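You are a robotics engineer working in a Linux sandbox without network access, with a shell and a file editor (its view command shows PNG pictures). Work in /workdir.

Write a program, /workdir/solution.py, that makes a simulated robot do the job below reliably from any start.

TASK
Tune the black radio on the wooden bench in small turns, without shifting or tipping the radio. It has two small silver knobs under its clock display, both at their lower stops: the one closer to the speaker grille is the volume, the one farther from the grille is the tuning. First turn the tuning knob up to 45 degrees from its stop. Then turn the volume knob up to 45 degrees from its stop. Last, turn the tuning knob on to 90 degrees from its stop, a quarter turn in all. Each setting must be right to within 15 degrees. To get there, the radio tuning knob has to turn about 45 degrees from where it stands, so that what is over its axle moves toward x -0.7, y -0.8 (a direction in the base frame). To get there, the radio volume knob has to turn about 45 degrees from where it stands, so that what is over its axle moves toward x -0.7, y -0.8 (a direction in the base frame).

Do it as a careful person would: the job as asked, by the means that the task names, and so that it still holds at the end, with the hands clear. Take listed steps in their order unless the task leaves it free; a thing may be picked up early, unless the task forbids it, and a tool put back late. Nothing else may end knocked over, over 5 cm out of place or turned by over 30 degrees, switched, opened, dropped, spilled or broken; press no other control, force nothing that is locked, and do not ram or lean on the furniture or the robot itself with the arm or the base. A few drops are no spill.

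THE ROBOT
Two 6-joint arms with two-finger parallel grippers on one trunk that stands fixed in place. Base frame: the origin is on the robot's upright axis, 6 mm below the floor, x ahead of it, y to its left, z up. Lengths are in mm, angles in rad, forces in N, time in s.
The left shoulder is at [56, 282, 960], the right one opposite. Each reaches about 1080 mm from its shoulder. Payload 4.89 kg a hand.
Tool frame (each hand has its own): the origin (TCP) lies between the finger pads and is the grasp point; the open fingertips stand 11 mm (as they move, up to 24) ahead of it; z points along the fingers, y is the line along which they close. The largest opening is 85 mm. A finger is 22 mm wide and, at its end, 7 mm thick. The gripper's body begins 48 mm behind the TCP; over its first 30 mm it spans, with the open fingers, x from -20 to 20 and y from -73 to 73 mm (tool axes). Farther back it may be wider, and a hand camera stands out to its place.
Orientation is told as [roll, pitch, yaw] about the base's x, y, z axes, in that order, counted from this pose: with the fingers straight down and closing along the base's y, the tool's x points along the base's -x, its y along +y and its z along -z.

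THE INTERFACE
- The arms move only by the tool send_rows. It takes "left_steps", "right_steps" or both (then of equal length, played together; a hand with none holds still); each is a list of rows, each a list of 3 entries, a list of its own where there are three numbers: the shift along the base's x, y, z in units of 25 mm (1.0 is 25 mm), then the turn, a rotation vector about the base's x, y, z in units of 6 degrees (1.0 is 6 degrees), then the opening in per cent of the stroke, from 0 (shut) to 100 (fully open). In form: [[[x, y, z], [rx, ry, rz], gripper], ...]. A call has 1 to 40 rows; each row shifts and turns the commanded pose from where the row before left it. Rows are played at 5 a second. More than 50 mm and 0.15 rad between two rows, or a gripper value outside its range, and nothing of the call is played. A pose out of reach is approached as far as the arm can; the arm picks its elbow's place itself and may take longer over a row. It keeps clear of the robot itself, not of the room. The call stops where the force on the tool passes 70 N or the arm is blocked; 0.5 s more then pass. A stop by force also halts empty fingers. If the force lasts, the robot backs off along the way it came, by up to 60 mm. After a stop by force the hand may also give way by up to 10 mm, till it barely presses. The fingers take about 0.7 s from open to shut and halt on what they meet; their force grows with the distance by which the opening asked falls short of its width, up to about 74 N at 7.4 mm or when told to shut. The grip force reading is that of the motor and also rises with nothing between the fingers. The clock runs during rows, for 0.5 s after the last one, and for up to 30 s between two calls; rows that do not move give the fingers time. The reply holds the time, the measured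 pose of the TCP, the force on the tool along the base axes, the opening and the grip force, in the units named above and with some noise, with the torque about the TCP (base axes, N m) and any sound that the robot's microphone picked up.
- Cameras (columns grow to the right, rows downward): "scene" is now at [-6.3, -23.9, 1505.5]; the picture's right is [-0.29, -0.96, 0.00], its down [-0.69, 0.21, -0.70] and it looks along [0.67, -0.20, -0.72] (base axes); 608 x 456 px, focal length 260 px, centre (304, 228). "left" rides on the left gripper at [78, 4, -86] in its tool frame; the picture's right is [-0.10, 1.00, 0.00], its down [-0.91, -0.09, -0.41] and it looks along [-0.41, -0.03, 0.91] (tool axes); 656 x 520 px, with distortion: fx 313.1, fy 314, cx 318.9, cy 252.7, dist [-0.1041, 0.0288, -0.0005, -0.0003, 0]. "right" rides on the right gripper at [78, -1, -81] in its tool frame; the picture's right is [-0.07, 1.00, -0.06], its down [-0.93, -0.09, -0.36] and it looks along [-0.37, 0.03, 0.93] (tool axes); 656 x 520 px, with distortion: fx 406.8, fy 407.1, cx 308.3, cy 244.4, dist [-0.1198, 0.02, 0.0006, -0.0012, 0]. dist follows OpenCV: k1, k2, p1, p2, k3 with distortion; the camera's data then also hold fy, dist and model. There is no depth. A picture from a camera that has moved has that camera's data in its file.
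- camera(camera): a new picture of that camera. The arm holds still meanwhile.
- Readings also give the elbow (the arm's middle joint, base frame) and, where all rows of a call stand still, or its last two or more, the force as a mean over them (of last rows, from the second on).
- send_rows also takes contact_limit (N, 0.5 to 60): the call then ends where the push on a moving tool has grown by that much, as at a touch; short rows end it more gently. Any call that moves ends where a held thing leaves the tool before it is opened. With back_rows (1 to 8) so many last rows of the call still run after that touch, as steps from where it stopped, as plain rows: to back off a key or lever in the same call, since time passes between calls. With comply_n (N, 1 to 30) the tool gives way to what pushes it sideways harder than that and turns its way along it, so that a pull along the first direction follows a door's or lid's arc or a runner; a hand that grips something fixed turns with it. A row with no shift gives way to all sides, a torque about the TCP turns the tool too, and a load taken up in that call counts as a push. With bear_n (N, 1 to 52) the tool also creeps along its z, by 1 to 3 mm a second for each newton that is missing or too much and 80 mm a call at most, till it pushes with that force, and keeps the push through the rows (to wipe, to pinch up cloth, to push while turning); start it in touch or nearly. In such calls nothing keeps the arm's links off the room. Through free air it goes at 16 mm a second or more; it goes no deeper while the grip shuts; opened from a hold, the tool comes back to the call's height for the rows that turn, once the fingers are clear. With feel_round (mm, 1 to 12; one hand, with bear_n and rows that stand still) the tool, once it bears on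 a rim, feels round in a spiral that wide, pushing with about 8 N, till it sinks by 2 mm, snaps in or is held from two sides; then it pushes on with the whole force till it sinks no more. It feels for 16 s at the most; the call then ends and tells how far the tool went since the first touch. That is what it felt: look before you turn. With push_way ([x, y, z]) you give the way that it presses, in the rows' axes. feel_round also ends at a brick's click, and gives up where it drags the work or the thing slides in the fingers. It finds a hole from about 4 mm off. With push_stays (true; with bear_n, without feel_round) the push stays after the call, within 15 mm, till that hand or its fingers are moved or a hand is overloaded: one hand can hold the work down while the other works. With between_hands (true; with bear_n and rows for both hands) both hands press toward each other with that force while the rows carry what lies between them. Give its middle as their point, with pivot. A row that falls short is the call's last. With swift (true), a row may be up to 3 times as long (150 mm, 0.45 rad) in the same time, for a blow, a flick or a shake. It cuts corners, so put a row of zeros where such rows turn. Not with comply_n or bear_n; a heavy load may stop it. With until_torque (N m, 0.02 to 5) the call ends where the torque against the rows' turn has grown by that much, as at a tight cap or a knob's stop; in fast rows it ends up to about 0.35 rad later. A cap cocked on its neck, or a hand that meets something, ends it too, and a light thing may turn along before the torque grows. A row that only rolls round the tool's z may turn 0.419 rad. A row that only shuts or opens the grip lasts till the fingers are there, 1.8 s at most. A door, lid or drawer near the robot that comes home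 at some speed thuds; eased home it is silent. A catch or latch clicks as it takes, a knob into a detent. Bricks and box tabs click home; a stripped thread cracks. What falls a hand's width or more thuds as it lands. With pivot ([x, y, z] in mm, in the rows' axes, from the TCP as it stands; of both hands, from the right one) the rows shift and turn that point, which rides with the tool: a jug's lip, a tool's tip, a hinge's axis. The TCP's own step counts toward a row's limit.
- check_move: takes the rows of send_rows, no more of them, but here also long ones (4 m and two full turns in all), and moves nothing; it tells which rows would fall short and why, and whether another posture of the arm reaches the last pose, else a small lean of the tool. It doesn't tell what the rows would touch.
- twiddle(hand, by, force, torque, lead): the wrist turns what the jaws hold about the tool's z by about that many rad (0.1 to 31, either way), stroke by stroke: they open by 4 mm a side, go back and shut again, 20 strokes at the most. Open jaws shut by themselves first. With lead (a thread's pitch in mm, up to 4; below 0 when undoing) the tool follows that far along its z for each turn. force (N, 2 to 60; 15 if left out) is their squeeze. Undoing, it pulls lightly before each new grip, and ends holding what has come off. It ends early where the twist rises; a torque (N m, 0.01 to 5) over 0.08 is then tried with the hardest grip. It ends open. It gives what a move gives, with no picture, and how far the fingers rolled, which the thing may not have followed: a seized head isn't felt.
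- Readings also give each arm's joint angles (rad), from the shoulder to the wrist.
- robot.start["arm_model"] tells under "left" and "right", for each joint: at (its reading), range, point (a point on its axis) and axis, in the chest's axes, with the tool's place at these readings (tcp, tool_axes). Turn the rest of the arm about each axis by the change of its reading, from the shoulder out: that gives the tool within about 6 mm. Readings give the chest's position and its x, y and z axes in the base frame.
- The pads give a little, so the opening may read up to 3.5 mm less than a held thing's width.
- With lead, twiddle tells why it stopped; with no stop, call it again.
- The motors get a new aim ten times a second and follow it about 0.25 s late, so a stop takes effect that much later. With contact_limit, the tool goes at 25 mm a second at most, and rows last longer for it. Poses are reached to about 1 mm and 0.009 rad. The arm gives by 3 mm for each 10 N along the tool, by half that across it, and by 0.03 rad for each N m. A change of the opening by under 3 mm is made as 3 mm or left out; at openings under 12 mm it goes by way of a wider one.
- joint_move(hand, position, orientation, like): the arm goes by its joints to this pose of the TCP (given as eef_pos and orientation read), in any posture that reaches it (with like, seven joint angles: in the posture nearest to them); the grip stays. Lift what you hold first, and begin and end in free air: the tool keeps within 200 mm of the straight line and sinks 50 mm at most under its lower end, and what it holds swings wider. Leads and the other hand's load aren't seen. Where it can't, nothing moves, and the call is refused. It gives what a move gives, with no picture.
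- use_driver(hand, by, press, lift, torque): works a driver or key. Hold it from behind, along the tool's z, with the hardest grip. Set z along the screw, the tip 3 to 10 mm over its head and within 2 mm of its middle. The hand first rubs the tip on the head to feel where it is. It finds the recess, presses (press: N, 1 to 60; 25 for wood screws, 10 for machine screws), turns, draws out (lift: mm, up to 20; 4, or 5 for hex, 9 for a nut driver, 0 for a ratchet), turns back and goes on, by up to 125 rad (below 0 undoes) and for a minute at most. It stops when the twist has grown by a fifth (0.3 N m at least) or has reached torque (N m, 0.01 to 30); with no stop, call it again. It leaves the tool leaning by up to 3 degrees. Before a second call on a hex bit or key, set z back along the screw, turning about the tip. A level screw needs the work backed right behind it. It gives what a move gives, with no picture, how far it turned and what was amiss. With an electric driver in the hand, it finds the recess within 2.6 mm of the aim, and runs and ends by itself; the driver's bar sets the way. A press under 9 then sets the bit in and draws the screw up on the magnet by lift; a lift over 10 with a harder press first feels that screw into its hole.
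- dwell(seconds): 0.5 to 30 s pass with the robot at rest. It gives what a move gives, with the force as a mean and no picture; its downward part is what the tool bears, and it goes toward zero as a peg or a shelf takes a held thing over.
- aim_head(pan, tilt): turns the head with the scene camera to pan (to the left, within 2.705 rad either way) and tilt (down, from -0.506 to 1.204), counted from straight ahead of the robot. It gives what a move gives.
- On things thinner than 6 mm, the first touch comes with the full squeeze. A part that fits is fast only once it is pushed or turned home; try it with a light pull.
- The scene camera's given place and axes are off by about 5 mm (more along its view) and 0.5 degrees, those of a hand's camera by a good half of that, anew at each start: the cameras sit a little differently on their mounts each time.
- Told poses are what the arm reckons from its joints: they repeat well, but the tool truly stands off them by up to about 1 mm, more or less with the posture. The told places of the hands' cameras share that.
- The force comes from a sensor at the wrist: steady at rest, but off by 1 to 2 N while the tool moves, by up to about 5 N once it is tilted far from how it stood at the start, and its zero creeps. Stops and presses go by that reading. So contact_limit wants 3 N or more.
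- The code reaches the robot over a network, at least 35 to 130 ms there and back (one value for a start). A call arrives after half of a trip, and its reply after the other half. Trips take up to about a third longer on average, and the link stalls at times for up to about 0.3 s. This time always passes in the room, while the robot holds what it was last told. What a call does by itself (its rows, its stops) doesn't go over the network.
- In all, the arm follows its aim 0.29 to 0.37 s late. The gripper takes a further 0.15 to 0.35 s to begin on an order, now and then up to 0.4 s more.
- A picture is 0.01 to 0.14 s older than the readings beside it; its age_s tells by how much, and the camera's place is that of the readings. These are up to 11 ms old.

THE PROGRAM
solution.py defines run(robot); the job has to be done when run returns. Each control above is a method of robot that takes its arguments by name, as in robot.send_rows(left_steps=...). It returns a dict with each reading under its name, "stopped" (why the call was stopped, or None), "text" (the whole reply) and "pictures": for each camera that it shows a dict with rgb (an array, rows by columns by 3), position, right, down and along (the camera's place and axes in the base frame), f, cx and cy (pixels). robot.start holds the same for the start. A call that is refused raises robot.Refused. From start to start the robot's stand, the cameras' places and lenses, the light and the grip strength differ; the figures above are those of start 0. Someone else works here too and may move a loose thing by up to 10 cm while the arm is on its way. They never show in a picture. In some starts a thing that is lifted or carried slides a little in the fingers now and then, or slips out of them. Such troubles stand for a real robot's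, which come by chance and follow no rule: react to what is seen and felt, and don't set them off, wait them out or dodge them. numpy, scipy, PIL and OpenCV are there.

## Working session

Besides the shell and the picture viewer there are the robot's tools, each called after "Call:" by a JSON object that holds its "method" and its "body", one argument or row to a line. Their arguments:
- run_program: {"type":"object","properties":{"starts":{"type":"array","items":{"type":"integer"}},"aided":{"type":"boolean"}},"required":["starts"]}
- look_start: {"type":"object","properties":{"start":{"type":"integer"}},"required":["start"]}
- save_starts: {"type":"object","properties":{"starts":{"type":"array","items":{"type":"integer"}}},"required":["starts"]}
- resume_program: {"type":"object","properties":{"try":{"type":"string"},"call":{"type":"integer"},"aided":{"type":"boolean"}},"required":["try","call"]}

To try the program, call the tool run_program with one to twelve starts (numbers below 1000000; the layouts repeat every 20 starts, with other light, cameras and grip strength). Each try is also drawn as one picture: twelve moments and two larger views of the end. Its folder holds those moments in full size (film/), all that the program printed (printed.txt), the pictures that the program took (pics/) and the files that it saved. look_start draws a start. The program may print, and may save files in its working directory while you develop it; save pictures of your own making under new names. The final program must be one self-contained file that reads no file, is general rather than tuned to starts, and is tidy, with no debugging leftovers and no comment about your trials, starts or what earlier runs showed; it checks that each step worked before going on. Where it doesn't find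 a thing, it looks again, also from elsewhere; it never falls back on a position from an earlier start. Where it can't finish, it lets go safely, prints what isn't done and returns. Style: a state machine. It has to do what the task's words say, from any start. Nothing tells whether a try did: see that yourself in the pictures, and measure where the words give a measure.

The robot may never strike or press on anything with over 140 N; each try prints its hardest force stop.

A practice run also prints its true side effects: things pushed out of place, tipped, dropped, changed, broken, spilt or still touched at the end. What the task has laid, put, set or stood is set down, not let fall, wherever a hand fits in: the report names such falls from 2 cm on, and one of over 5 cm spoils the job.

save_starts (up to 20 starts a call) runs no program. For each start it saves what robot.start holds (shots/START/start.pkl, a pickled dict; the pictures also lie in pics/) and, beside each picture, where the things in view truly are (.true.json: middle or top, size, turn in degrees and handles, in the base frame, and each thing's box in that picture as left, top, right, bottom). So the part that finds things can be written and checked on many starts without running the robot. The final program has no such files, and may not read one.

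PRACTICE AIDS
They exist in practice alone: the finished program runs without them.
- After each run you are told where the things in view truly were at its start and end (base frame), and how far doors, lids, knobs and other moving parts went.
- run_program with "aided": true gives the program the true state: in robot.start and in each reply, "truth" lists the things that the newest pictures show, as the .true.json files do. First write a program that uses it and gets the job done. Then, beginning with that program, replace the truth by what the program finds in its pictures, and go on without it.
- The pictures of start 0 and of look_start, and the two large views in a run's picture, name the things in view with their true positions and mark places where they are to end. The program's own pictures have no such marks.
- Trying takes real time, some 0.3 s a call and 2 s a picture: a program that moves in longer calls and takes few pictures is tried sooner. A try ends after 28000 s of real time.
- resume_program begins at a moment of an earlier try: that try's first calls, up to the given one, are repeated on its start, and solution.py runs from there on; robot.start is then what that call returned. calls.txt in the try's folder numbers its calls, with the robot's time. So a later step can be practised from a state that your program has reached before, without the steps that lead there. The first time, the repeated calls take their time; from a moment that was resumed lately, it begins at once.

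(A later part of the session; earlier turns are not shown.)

View /workdir/runs/012_start206/film.png

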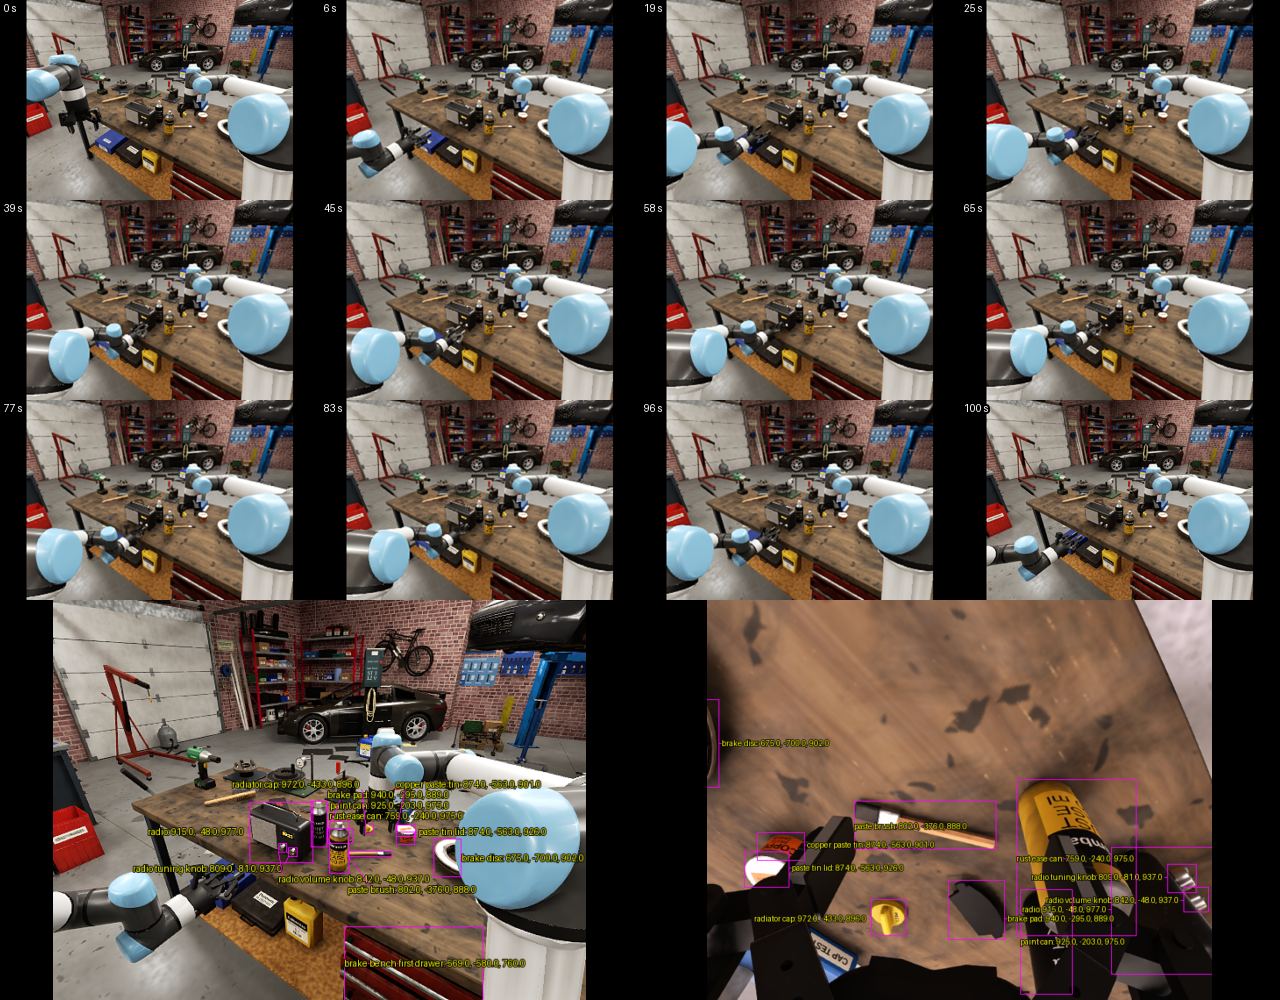

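```bash
cd /workdir && cat runs/012_start215/calls.txt | cut -c1-170; python3 -m pyflakes solution.py 2>&1 | head; grep -nE "open\(|imwrite|savez|pickle|truth" solution.py
```

```text
1 4.3 s joint_move
2 5.8 s send_rows
3 5.8 s camera
4 9.3 s send_rows
5 9.3 s camera
6 12.2 s send_rows
7 12.2 s camera
8 16.2 s send_rows
9 16.3 s camera
10 18.9 s send_rows
11 19.0 s camera
12 23.5 s send_rows
13 23.5 s camera
14 25.6 s send_rows
15 25.6 s camera
16 29.3 s send_rows
17 29.3 s camera
18 32.6 s send_rows
19 32.7 s camera
20 34.6 s send_rows
21 36.7 s send_rows
22 38.8 s send_rows
23 40.9 s send_rows
24 42.8 s send_rows
25 45.0 s send_rows
26 47.4 s send_rows
27 47.4 s camera
28 49.5 s send_rows
29 49.5 s camera
30 52.9 s send_rows
31 53.0 s camera
32 56.3 s send_rows
33 56.3 s camera
34 58.2 s send_rows
35 60.3 s send_rows
36 62.4 s send_rows
37 64.5 s send_rows
38 66.4 s send_rows
39 68.7 s send_rows
40 71.0 s send_rows
41 71.1 s camera
42 73.1 s send_rows
43 73.2 s camera
44 76.8 s send_rows
45 76.9 s camera
46 80.2 s send_rows
47 80.2 s camera
48 81.8 s send_rows
49 84.1 s send_rows
50 86.5 s send_rows
51 86.5 s camera
52 88.6 s send_rows
53 88.6 s camera
54 92.3 s send_rows
55 92.3 s camera
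56 95.7 s send_rows
57 95.7 s camera
58 97.4 s send_rows
59 99.5 s send_rows
60 101.6 s send_rows
61 103.7 s send_rows
62 105.6 s send_rows
63 107.8 s send_rows
64 110.2 s send_rows
65 110.2 s camera
66 112.3 s send_rows
67 112.3 s camera
68 114.9 s send_rows
python3.13: No module named pyflakes
```

Call:
{"method": "run_program", "body": {
  "starts": [5301,7422,9143,31507,48210,66631,120916,350017,471233,590018,803459,999992],
  "aided": false
}}

```text
start 5301: the program ran to its end; ended at 101 s after 58 calls; force stops 0; side effects: none; picture: runs/013_start5301/film.png
truly, at the start (base frame, mm): radio tuning knob middle [813.0, -64.0, 935.0], turned to 0.0 degrees (shut 0.0, open 270.0); radio volume knob middle [845.0, -30.0, 935.0], turned to 0.0 degrees (shut 0.0, open 270.0); zinc spray can middle [653.0, -212.0, 976.0], turned 113.0 degrees; rust ease can middle [778.0, -231.0, 976.0], turned -6.0 degrees; paste brush middle [767.0, -427.0, 886.0], turned -132.0 degrees; combination spanner middle [439.0, -428.0, 741.0], turned -135.0 degrees
truly, at the end (base frame, mm): radio tuning knob middle [813.0, -65.0, 935.0], turned to 90.2 degrees (shut 0.0, open 270.0); radio volume knob middle [845.0, -31.0, 935.0], turned to 45.0 degrees (shut 0.0, open 270.0); zinc spray can middle [653.0, -212.0, 976.0], turned 113.0 degrees; radio middle [918.0, -28.0, 975.0], turned -133.0 degrees; rust ease can middle [778.0, -231.0, 976.0], turned -6.0 degrees; paste brush middle [767.0, -427.0, 886.0], turned -132.0 degrees; combination spanner middle [439.0, -428.0, 741.0], turned -135.0 degrees; carb clean can middle [1062.0, -44.0, 976.0], turned 152.0 degrees
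truly, parts that move: radio tuning knob turns from 0 (shut) to 270 (open) degrees: 0 at the start, 0 to 90.2 on the way, 90.2 at the end; radio volume knob turns from 0 (shut) to 270 (open) degrees: 0 at the start, 0 to 45 on the way, 45 at the end
The tuning knob stands at 48 degrees.
The volume knob stands at 48 degrees.
The tuning knob stands at 94 degrees.

start 7422: the program ran to its end; ended at 100 s after 58 calls; force stops 0; side effects: none; picture: runs/013_start7422/film.png
truly, at the start (base frame, mm): radio tuning knob middle [828.0, -51.0, 929.0], turned to 0.0 degrees (shut 0.0, open 270.0); radio volume knob middle [863.0, -19.0, 929.0], turned to 0.0 degrees (shut 0.0, open 270.0); contact can middle [727.0, -184.0, 966.0], turned -20.0 degrees; paste brush middle [780.0, -431.0, 879.0], turned 179.0 degrees; brake pad middle [957.0, -272.0, 881.0], turned 176.0 degrees
truly, at the end (base frame, mm): radio tuning knob middle [828.0, -51.0, 929.0], turned to 90.0 degrees (shut 0.0, open 270.0); radio volume knob middle [863.0, -20.0, 929.0], turned to 45.4 degrees (shut 0.0, open 270.0); contact can middle [727.0, -184.0, 966.0], turned -20.0 degrees; radio middle [936.0, -23.0, 969.0], turned -138.0 degrees; paste brush middle [780.0, -431.0, 879.0], turned 179.0 degrees; brake pad middle [957.0, -272.0, 881.0], turned 176.0 degrees
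truly, parts that move: radio tuning knob turns from 0 (shut) to 270 (open) degrees: 0 at the start, 0 to 90 on the way, 90 at the end; radio volume knob turns from 0 (shut) to 270 (open) degrees: 0 at the start, 0 to 45.4 on the way, 45.4 at the end
The tuning knob stands at 48 degrees.
The volume knob stands at 48 degrees.
The tuning knob stands at 92 degrees.

start 9143: the program ran to its end; ended at 100 s after 58 calls; force stops 0; side effects: none; picture: runs/013_start9143/film.png
truly, at the start (base frame, mm): radio tuning knob middle [867.0, 10.0, 930.0], turned to 0.0 degrees (shut 0.0, open 270.0); radio volume knob middle [896.0, 47.0, 930.0], turned to 0.0 degrees (shut 0.0, open 270.0); paint can middle [839.0, -176.0, 994.0], turned 10.0 degrees; paste brush middle [897.0, -251.0, 881.0], turned -177.0 degrees; radio middle [969.0, 55.0, 970.0], turned -129.0 degrees
truly, at the end (base frame, mm): radio tuning knob middle [867.0, 9.0, 930.0], turned to 90.2 degrees (shut 0.0, open 270.0); radio volume knob middle [896.0, 46.0, 930.0], turned to 45.8 degrees (shut 0.0, open 270.0); radio middle [969.0, 55.0, 970.0], turned -128.0 degrees; paint can middle [839.0, -176.0, 994.0], turned 10.0 degrees; paste brush middle [897.0, -251.0, 881.0], turned -177.0 degrees
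truly, parts that move: radio tuning knob turns from 0 (shut) to 270 (open) degrees: 0 at the start, 0 to 90.2 on the way, 90.2 at the end; radio volume knob turns from 0 (shut) to 270 (open) degrees: 0 at the start, 0 to 45.8 on the way, 45.8 at the end
The tuning knob stands at 48 degrees.
The volume knob stands at 48 degrees.
The tuning knob stands at 93 degrees.

start 31507: the program ran to its end; ended at 102 s after 58 calls; force stops 0; side effects: none; picture: runs/013_start31507/film.png
truly, at the start (base frame, mm): radio tuning knob middle [829.0, 4.0, 928.0], turned to 0.0 degrees (shut 0.0, open 270.0); radio volume knob middle [860.0, 39.0, 928.0], turned to 0.0 degrees (shut 0.0, open 270.0); underseal tub middle [691.0, -241.0, 957.0], turned 4.0 degrees; rust off can middle [851.0, -143.0, 960.0], turned -96.0 degrees; radio middle [933.0, 44.0, 968.0], turned -132.0 degrees
truly, at the end (base frame, mm): radio tuning knob middle [829.0, 4.0, 928.0], turned to 90.3 degrees (shut 0.0, open 270.0); radio volume knob middle [860.0, 39.0, 928.0], turned to 45.6 degrees (shut 0.0, open 270.0); underseal tub middle [691.0, -241.0, 957.0], turned 4.0 degrees; radio middle [933.0, 44.0, 968.0], turned -132.0 degrees; rust off can middle [851.0, -143.0, 960.0], turned -96.0 degrees; paste brush middle [868.0, -292.0, 878.0], turned -83.0 degrees
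truly, parts that move: radio tuning knob turns from 0 (shut) to 270 (open) degrees: 0 at the start, 0 to 90.3 on the way, 90.3 at the end; radio volume knob turns from 0 (shut) to 270 (open) degrees: 0 at the start, 0 to 45.6 on the way, 45.6 at the end
The tuning knob stands at 48 degrees.
The volume knob stands at 49 degrees.
The tuning knob stands at 94 degrees.

start 48210: the program ran to its end; ended at 104 s after 58 calls; force stops 0; side effects: none; picture: runs/013_start48210/film.png
truly, at the start (base frame, mm): radio tuning knob middle [835.0, 52.0, 936.0], turned to 0.0 degrees (shut 0.0, open 270.0); radio volume knob middle [866.0, 88.0, 936.0], turned to 0.0 degrees (shut 0.0, open 270.0); brake fluid bottle middle [698.0, -99.0, 962.0], turned -172.0 degrees; paste brush middle [846.0, -331.0, 887.0], turned -169.0 degrees
truly, at the end (base frame, mm): radio tuning knob middle [835.0, 52.0, 936.0], turned to 89.7 degrees (shut 0.0, open 270.0); radio volume knob middle [865.0, 87.0, 936.0], turned to 45.5 degrees (shut 0.0, open 270.0); brake fluid bottle middle [698.0, -99.0, 962.0], turned -172.0 degrees; radio middle [938.0, 94.0, 976.0], turned -130.0 degrees; chassis black can middle [1002.0, 0.0, 974.0], turned 141.0 degrees; paste brush middle [846.0, -331.0, 887.0], turned -169.0 degrees
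truly, parts that move: radio tuning knob turns from 0 (shut) to 270 (open) degrees: 0 at the start, 0 to 89.7 on the way, 89.7 at the end; radio volume knob turns from 0 (shut) to 270 (open) degrees: 0 at the start, 0 to 45.5 on the way, 45.5 at the end
The tuning knob stands at 47 degrees.
The volume knob stands at 48 degrees.
The tuning knob stands at 91 degrees.

start 66631: the program ran to its end; ended at 104 s after 58 calls; force stops 0; side effects: none; picture: runs/013_start66631/film.png
truly, at the start (base frame, mm): radio tuning knob middle [809.0, -130.0, 931.0], turned to 0.0 degrees (shut 0.0, open 270.0); radio volume knob middle [844.0, -100.0, 931.0], turned to 0.0 degrees (shut 0.0, open 270.0); paste brush middle [790.0, -419.0, 881.0], turned -109.0 degrees; radio middle [917.0, -105.0, 971.0], turned -139.0 degrees; paste tin lid middle [856.0, -573.0, 920.0], turned -151.0 degrees
truly, at the end (base frame, mm): radio tuning knob middle [808.0, -131.0, 931.0], turned to 89.6 degrees (shut 0.0, open 270.0); radio volume knob middle [843.0, -100.0, 931.0], turned to 44.6 degrees (shut 0.0, open 270.0); radio middle [916.0, -105.0, 971.0], turned -139.0 degrees; paste brush middle [790.0, -419.0, 881.0], turned -109.0 degrees; paste tin lid middle [856.0, -573.0, 920.0], turned -151.0 degrees
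truly, parts that move: radio tuning knob turns from 0 (shut) to 270 (open) degrees: 0 at the start, 0 to 89.6 on the way, 89.6 at the end; radio volume knob turns from 0 (shut) to 270 (open) degrees: 0 at the start, 0 to 44.6 on the way, 44.6 at the end
The tuning knob stands at 48 degrees.
The volume knob stands at 47 degrees.
The tuning knob stands at 92 degrees.

start 120916: the program ran to its end; ended at 103 s after 58 calls; force stops 0; side effects: none; picture: runs/013_start120916/film.png
truly, at the start (base frame, mm): radio tuning knob middle [835.0, 49.0, 933.0], turned to 0.0 degrees (shut 0.0, open 270.0); radio volume knob middle [865.0, 85.0, 933.0], turned to 0.0 degrees (shut 0.0, open 270.0); oil filter box middle [814.0, -149.0, 932.0], turned -104.0 degrees
truly, at the end (base frame, mm): radio tuning knob middle [835.0, 49.0, 933.0], turned to 90.1 degrees (shut 0.0, open 270.0); radio volume knob middle [865.0, 85.0, 933.0], turned to 44.7 degrees (shut 0.0, open 270.0); rust off can middle [963.0, 272.0, 972.0], turned -145.0 degrees; radio middle [938.0, 91.0, 973.0], turned -130.0 degrees; oil filter box middle [814.0, -149.0, 932.0], turned -104.0 degrees; rust off can middle [959.0, -98.0, 972.0], turned -163.0 degrees
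truly, parts that move: radio tuning knob turns from 0 (shut) to 270 (open) degrees: 0 at the start, 0 to 90.1 on the way, 90.1 at the end; radio volume knob turns from 0 (shut) to 270 (open) degrees: 0 at the start, 0 to 44.7 on the way, 44.7 at the end
The tuning knob stands at 48 degrees.
The volume knob stands at 46 degrees.
The tuning knob stands at 92 degrees.

start 350017: the program ran to its end; ended at 107 s after 58 calls; force stops 0; side effects: none; picture: runs/013_start350017/film.png
truly, at the start (base frame, mm): radio tuning knob middle [827.0, -156.0, 929.0], turned to 0.0 degrees (shut 0.0, open 270.0); radio volume knob middle [863.0, -126.0, 929.0], turned to 0.0 degrees (shut 0.0, open 270.0); oil can middle [638.0, -366.0, 966.0], turned -98.0 degrees
truly, at the end (base frame, mm): radio tuning knob middle [827.0, -156.0, 929.0], turned to 90.0 degrees (shut 0.0, open 270.0); radio volume knob middle [863.0, -126.0, 929.0], turned to 44.9 degrees (shut 0.0, open 270.0); radio middle [936.0, -132.0, 969.0], turned -140.0 degrees; oil can middle [638.0, -366.0, 966.0], turned -98.0 degrees; paint tin middle [874.0, -361.0, 923.0], turned -59.0 degrees
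truly, parts that move: radio tuning knob turns from 0 (shut) to 270 (open) degrees: 0 at the start, 0 to 90 on the way, 90 at the end; radio volume knob turns from 0 (shut) to 270 (open) degrees: 0 at the start, 0 to 44.9 on the way, 44.9 at the end
The tuning knob stands at 49 degrees.
The volume knob stands at 46 degrees.
The tuning knob stands at 93 degrees.

start 471233: the program ran to its end; ended at 102 s after 58 calls; force stops 0; side effects: none; picture: runs/013_start471233/film.png
truly, at the start (base frame, mm): radio tuning knob middle [830.0, -55.0, 926.0], turned to 0.0 degrees (shut 0.0, open 270.0); radio volume knob middle [864.0, -22.0, 926.0], turned to 0.0 degrees (shut 0.0, open 270.0); coil spring middle [686.0, -235.0, 1020.0], turned -80.0 degrees; paste brush middle [879.0, -375.0, 877.0], turned -97.0 degrees
truly, at the end (base frame, mm): radio tuning knob middle [830.0, -55.0, 926.0], turned to 89.9 degrees (shut 0.0, open 270.0); radio volume knob middle [864.0, -22.0, 926.0], turned to 44.8 degrees (shut 0.0, open 270.0); coil spring middle [686.0, -235.0, 1020.0], turned -80.0 degrees; radio middle [937.0, -22.0, 966.0], turned -135.0 degrees; brake pad middle [957.0, -216.0, 878.0], turned -95.0 degrees; paste brush middle [879.0, -375.0, 877.0], turned -97.0 degrees
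truly, parts that move: radio tuning knob turns from 0 (shut) to 270 (open) degrees: 0 at the start, 0 to 89.9 on the way, 89.9 at the end; radio volume knob turns from 0 (shut) to 270 (open) degrees: 0 at the start, 0 to 44.8 on the way, 44.8 at the end
The tuning knob stands at 46 degrees.
The volume knob stands at 47 degrees.
The tuning knob stands at 92 degrees.

start 590018: the program ran to its end; ended at 103 s after 58 calls; force stops 0; side effects: none; picture: runs/013_start590018/film.png
truly, at the start (base frame, mm): radio tuning knob middle [823.0, -120.0, 934.0], turned to 0.0 degrees (shut 0.0, open 270.0); radio volume knob middle [856.0, -87.0, 934.0], turned to 0.0 degrees (shut 0.0, open 270.0); cutting oil tub middle [812.0, -329.0, 978.0], turned 142.0 degrees; paste brush middle [783.0, -485.0, 884.0], turned -158.0 degrees; radio middle [929.0, -88.0, 974.0], turned -136.0 degrees
truly, at the end (base frame, mm): radio tuning knob middle [822.0, -120.0, 934.0], turned to 89.5 degrees (shut 0.0, open 270.0); radio volume knob middle [855.0, -87.0, 934.0], turned to 44.8 degrees (shut 0.0, open 270.0); radio middle [929.0, -87.0, 974.0], turned -136.0 degrees; cutting oil tub middle [812.0, -329.0, 978.0], turned 142.0 degrees; paste brush middle [783.0, -485.0, 884.0], turned -158.0 degrees
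truly, parts that move: radio tuning knob turns from 0 (shut) to 270 (open) degrees: 0 at the start, 0 to 89.5 on the way, 89.5 at the end; radio volume knob turns from 0 (shut) to 270 (open) degrees: 0 at the start, 0 to 44.8 on the way, 44.8 at the end
The tuning knob stands at 46 degrees.
The volume knob stands at 47 degrees.
The tuning knob stands at 92 degrees.

start 803459: the program ran to its end; ended at 109 s after 58 calls; force stops 0; side effects: none; picture: runs/013_start803459/film.png
truly, at the start (base frame, mm): radio tuning knob middle [832.0, -44.0, 939.0], turned to 0.0 degrees (shut 0.0, open 270.0); radio volume knob middle [866.0, -11.0, 939.0], turned to 0.0 degrees (shut 0.0, open 270.0); oil filter box middle [753.0, -232.0, 939.0], turned -79.0 degrees; paste brush middle [791.0, -345.0, 890.0], turned -137.0 degrees
truly, at the end (base frame, mm): radio tuning knob middle [832.0, -44.0, 939.0], turned to 89.9 degrees (shut 0.0, open 270.0); radio volume knob middle [865.0, -11.0, 939.0], turned to 44.7 degrees (shut 0.0, open 270.0); oil filter box middle [753.0, -232.0, 939.0], turned -79.0 degrees; radio middle [938.0, -11.0, 980.0], turned -135.0 degrees; paste brush middle [791.0, -345.0, 890.0], turned -137.0 degrees
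truly, parts that move: radio tuning knob turns from 0 (shut) to 270 (open) degrees: 0 at the start, 0 to 89.9 on the way, 89.9 at the end; radio volume knob turns from 0 (shut) to 270 (open) degrees: 0 at the start, 0 to 44.7 on the way, 44.7 at the end
The tuning knob stands at 48 degrees.
The volume knob stands at 48 degrees.
The tuning knob stands at 94 degrees.

start 999992: the program ran to its end; ended at 100 s after 58 calls; force stops 0; side effects: none; picture: runs/013_start999992/film.png
truly, at the start (base frame, mm): radio tuning knob middle [837.0, -140.0, 940.0], turned to 0.0 degrees (shut 0.0, open 270.0); radio volume knob middle [871.0, -108.0, 940.0], turned to 0.0 degrees (shut 0.0, open 270.0); chain lube can middle [728.0, -291.0, 983.0], turned 60.0 degrees; paste brush middle [860.0, -509.0, 890.0], turned -175.0 degrees
truly, at the end (base frame, mm): radio tuning knob middle [837.0, -141.0, 940.0], turned to 90.2 degrees (shut 0.0, open 270.0); radio volume knob middle [870.0, -108.0, 940.0], turned to 44.9 degrees (shut 0.0, open 270.0); chain lube can middle [728.0, -291.0, 983.0], turned 60.0 degrees; radio middle [944.0, -110.0, 980.0], turned -136.0 degrees; paste brush middle [860.0, -509.0, 890.0], turned -175.0 degrees
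truly, parts that move: radio tuning knob turns from 0 (shut) to 270 (open) degrees: 0 at the start, 0 to 90.2 on the way, 90.2 at the end; radio volume knob turns from 0 (shut) to 270 (open) degrees: 0 at the start, 0 to 44.9 on the way, 44.9 at the end
The tuning knob stands at 48 degrees.
The volume knob stands at 48 degrees.
The tuning knob stands at 92 degrees.
```

```bash
cd /workdir && cat part1.py part2.py | cmp - solution.py && echo "clean build"; grep -H -E "Trying again|Not done" runs/012_*/printed.txt runs/013_*/printed.txt; ls runs/013_start66631/pics | tail -4; f=$(ls runs/013_start66631/pics/*left.png | tail -1); cp $f /tmp/last_left.png; echo $f
```

```text
clean build
runs/012_start215/printed.txt:Trying again: the fingers are off the knob's axis.
070_left.json
070_left.png
072_left.json
072_left.png
runs/013_start66631/pics/072_left.png
```

View /tmp/last_left.png

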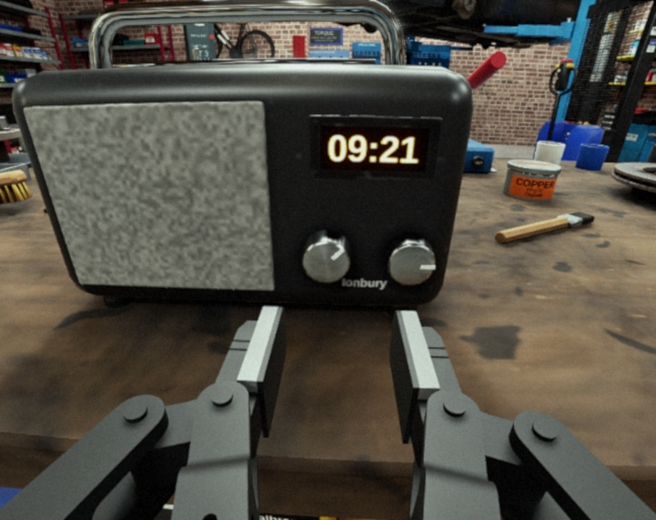

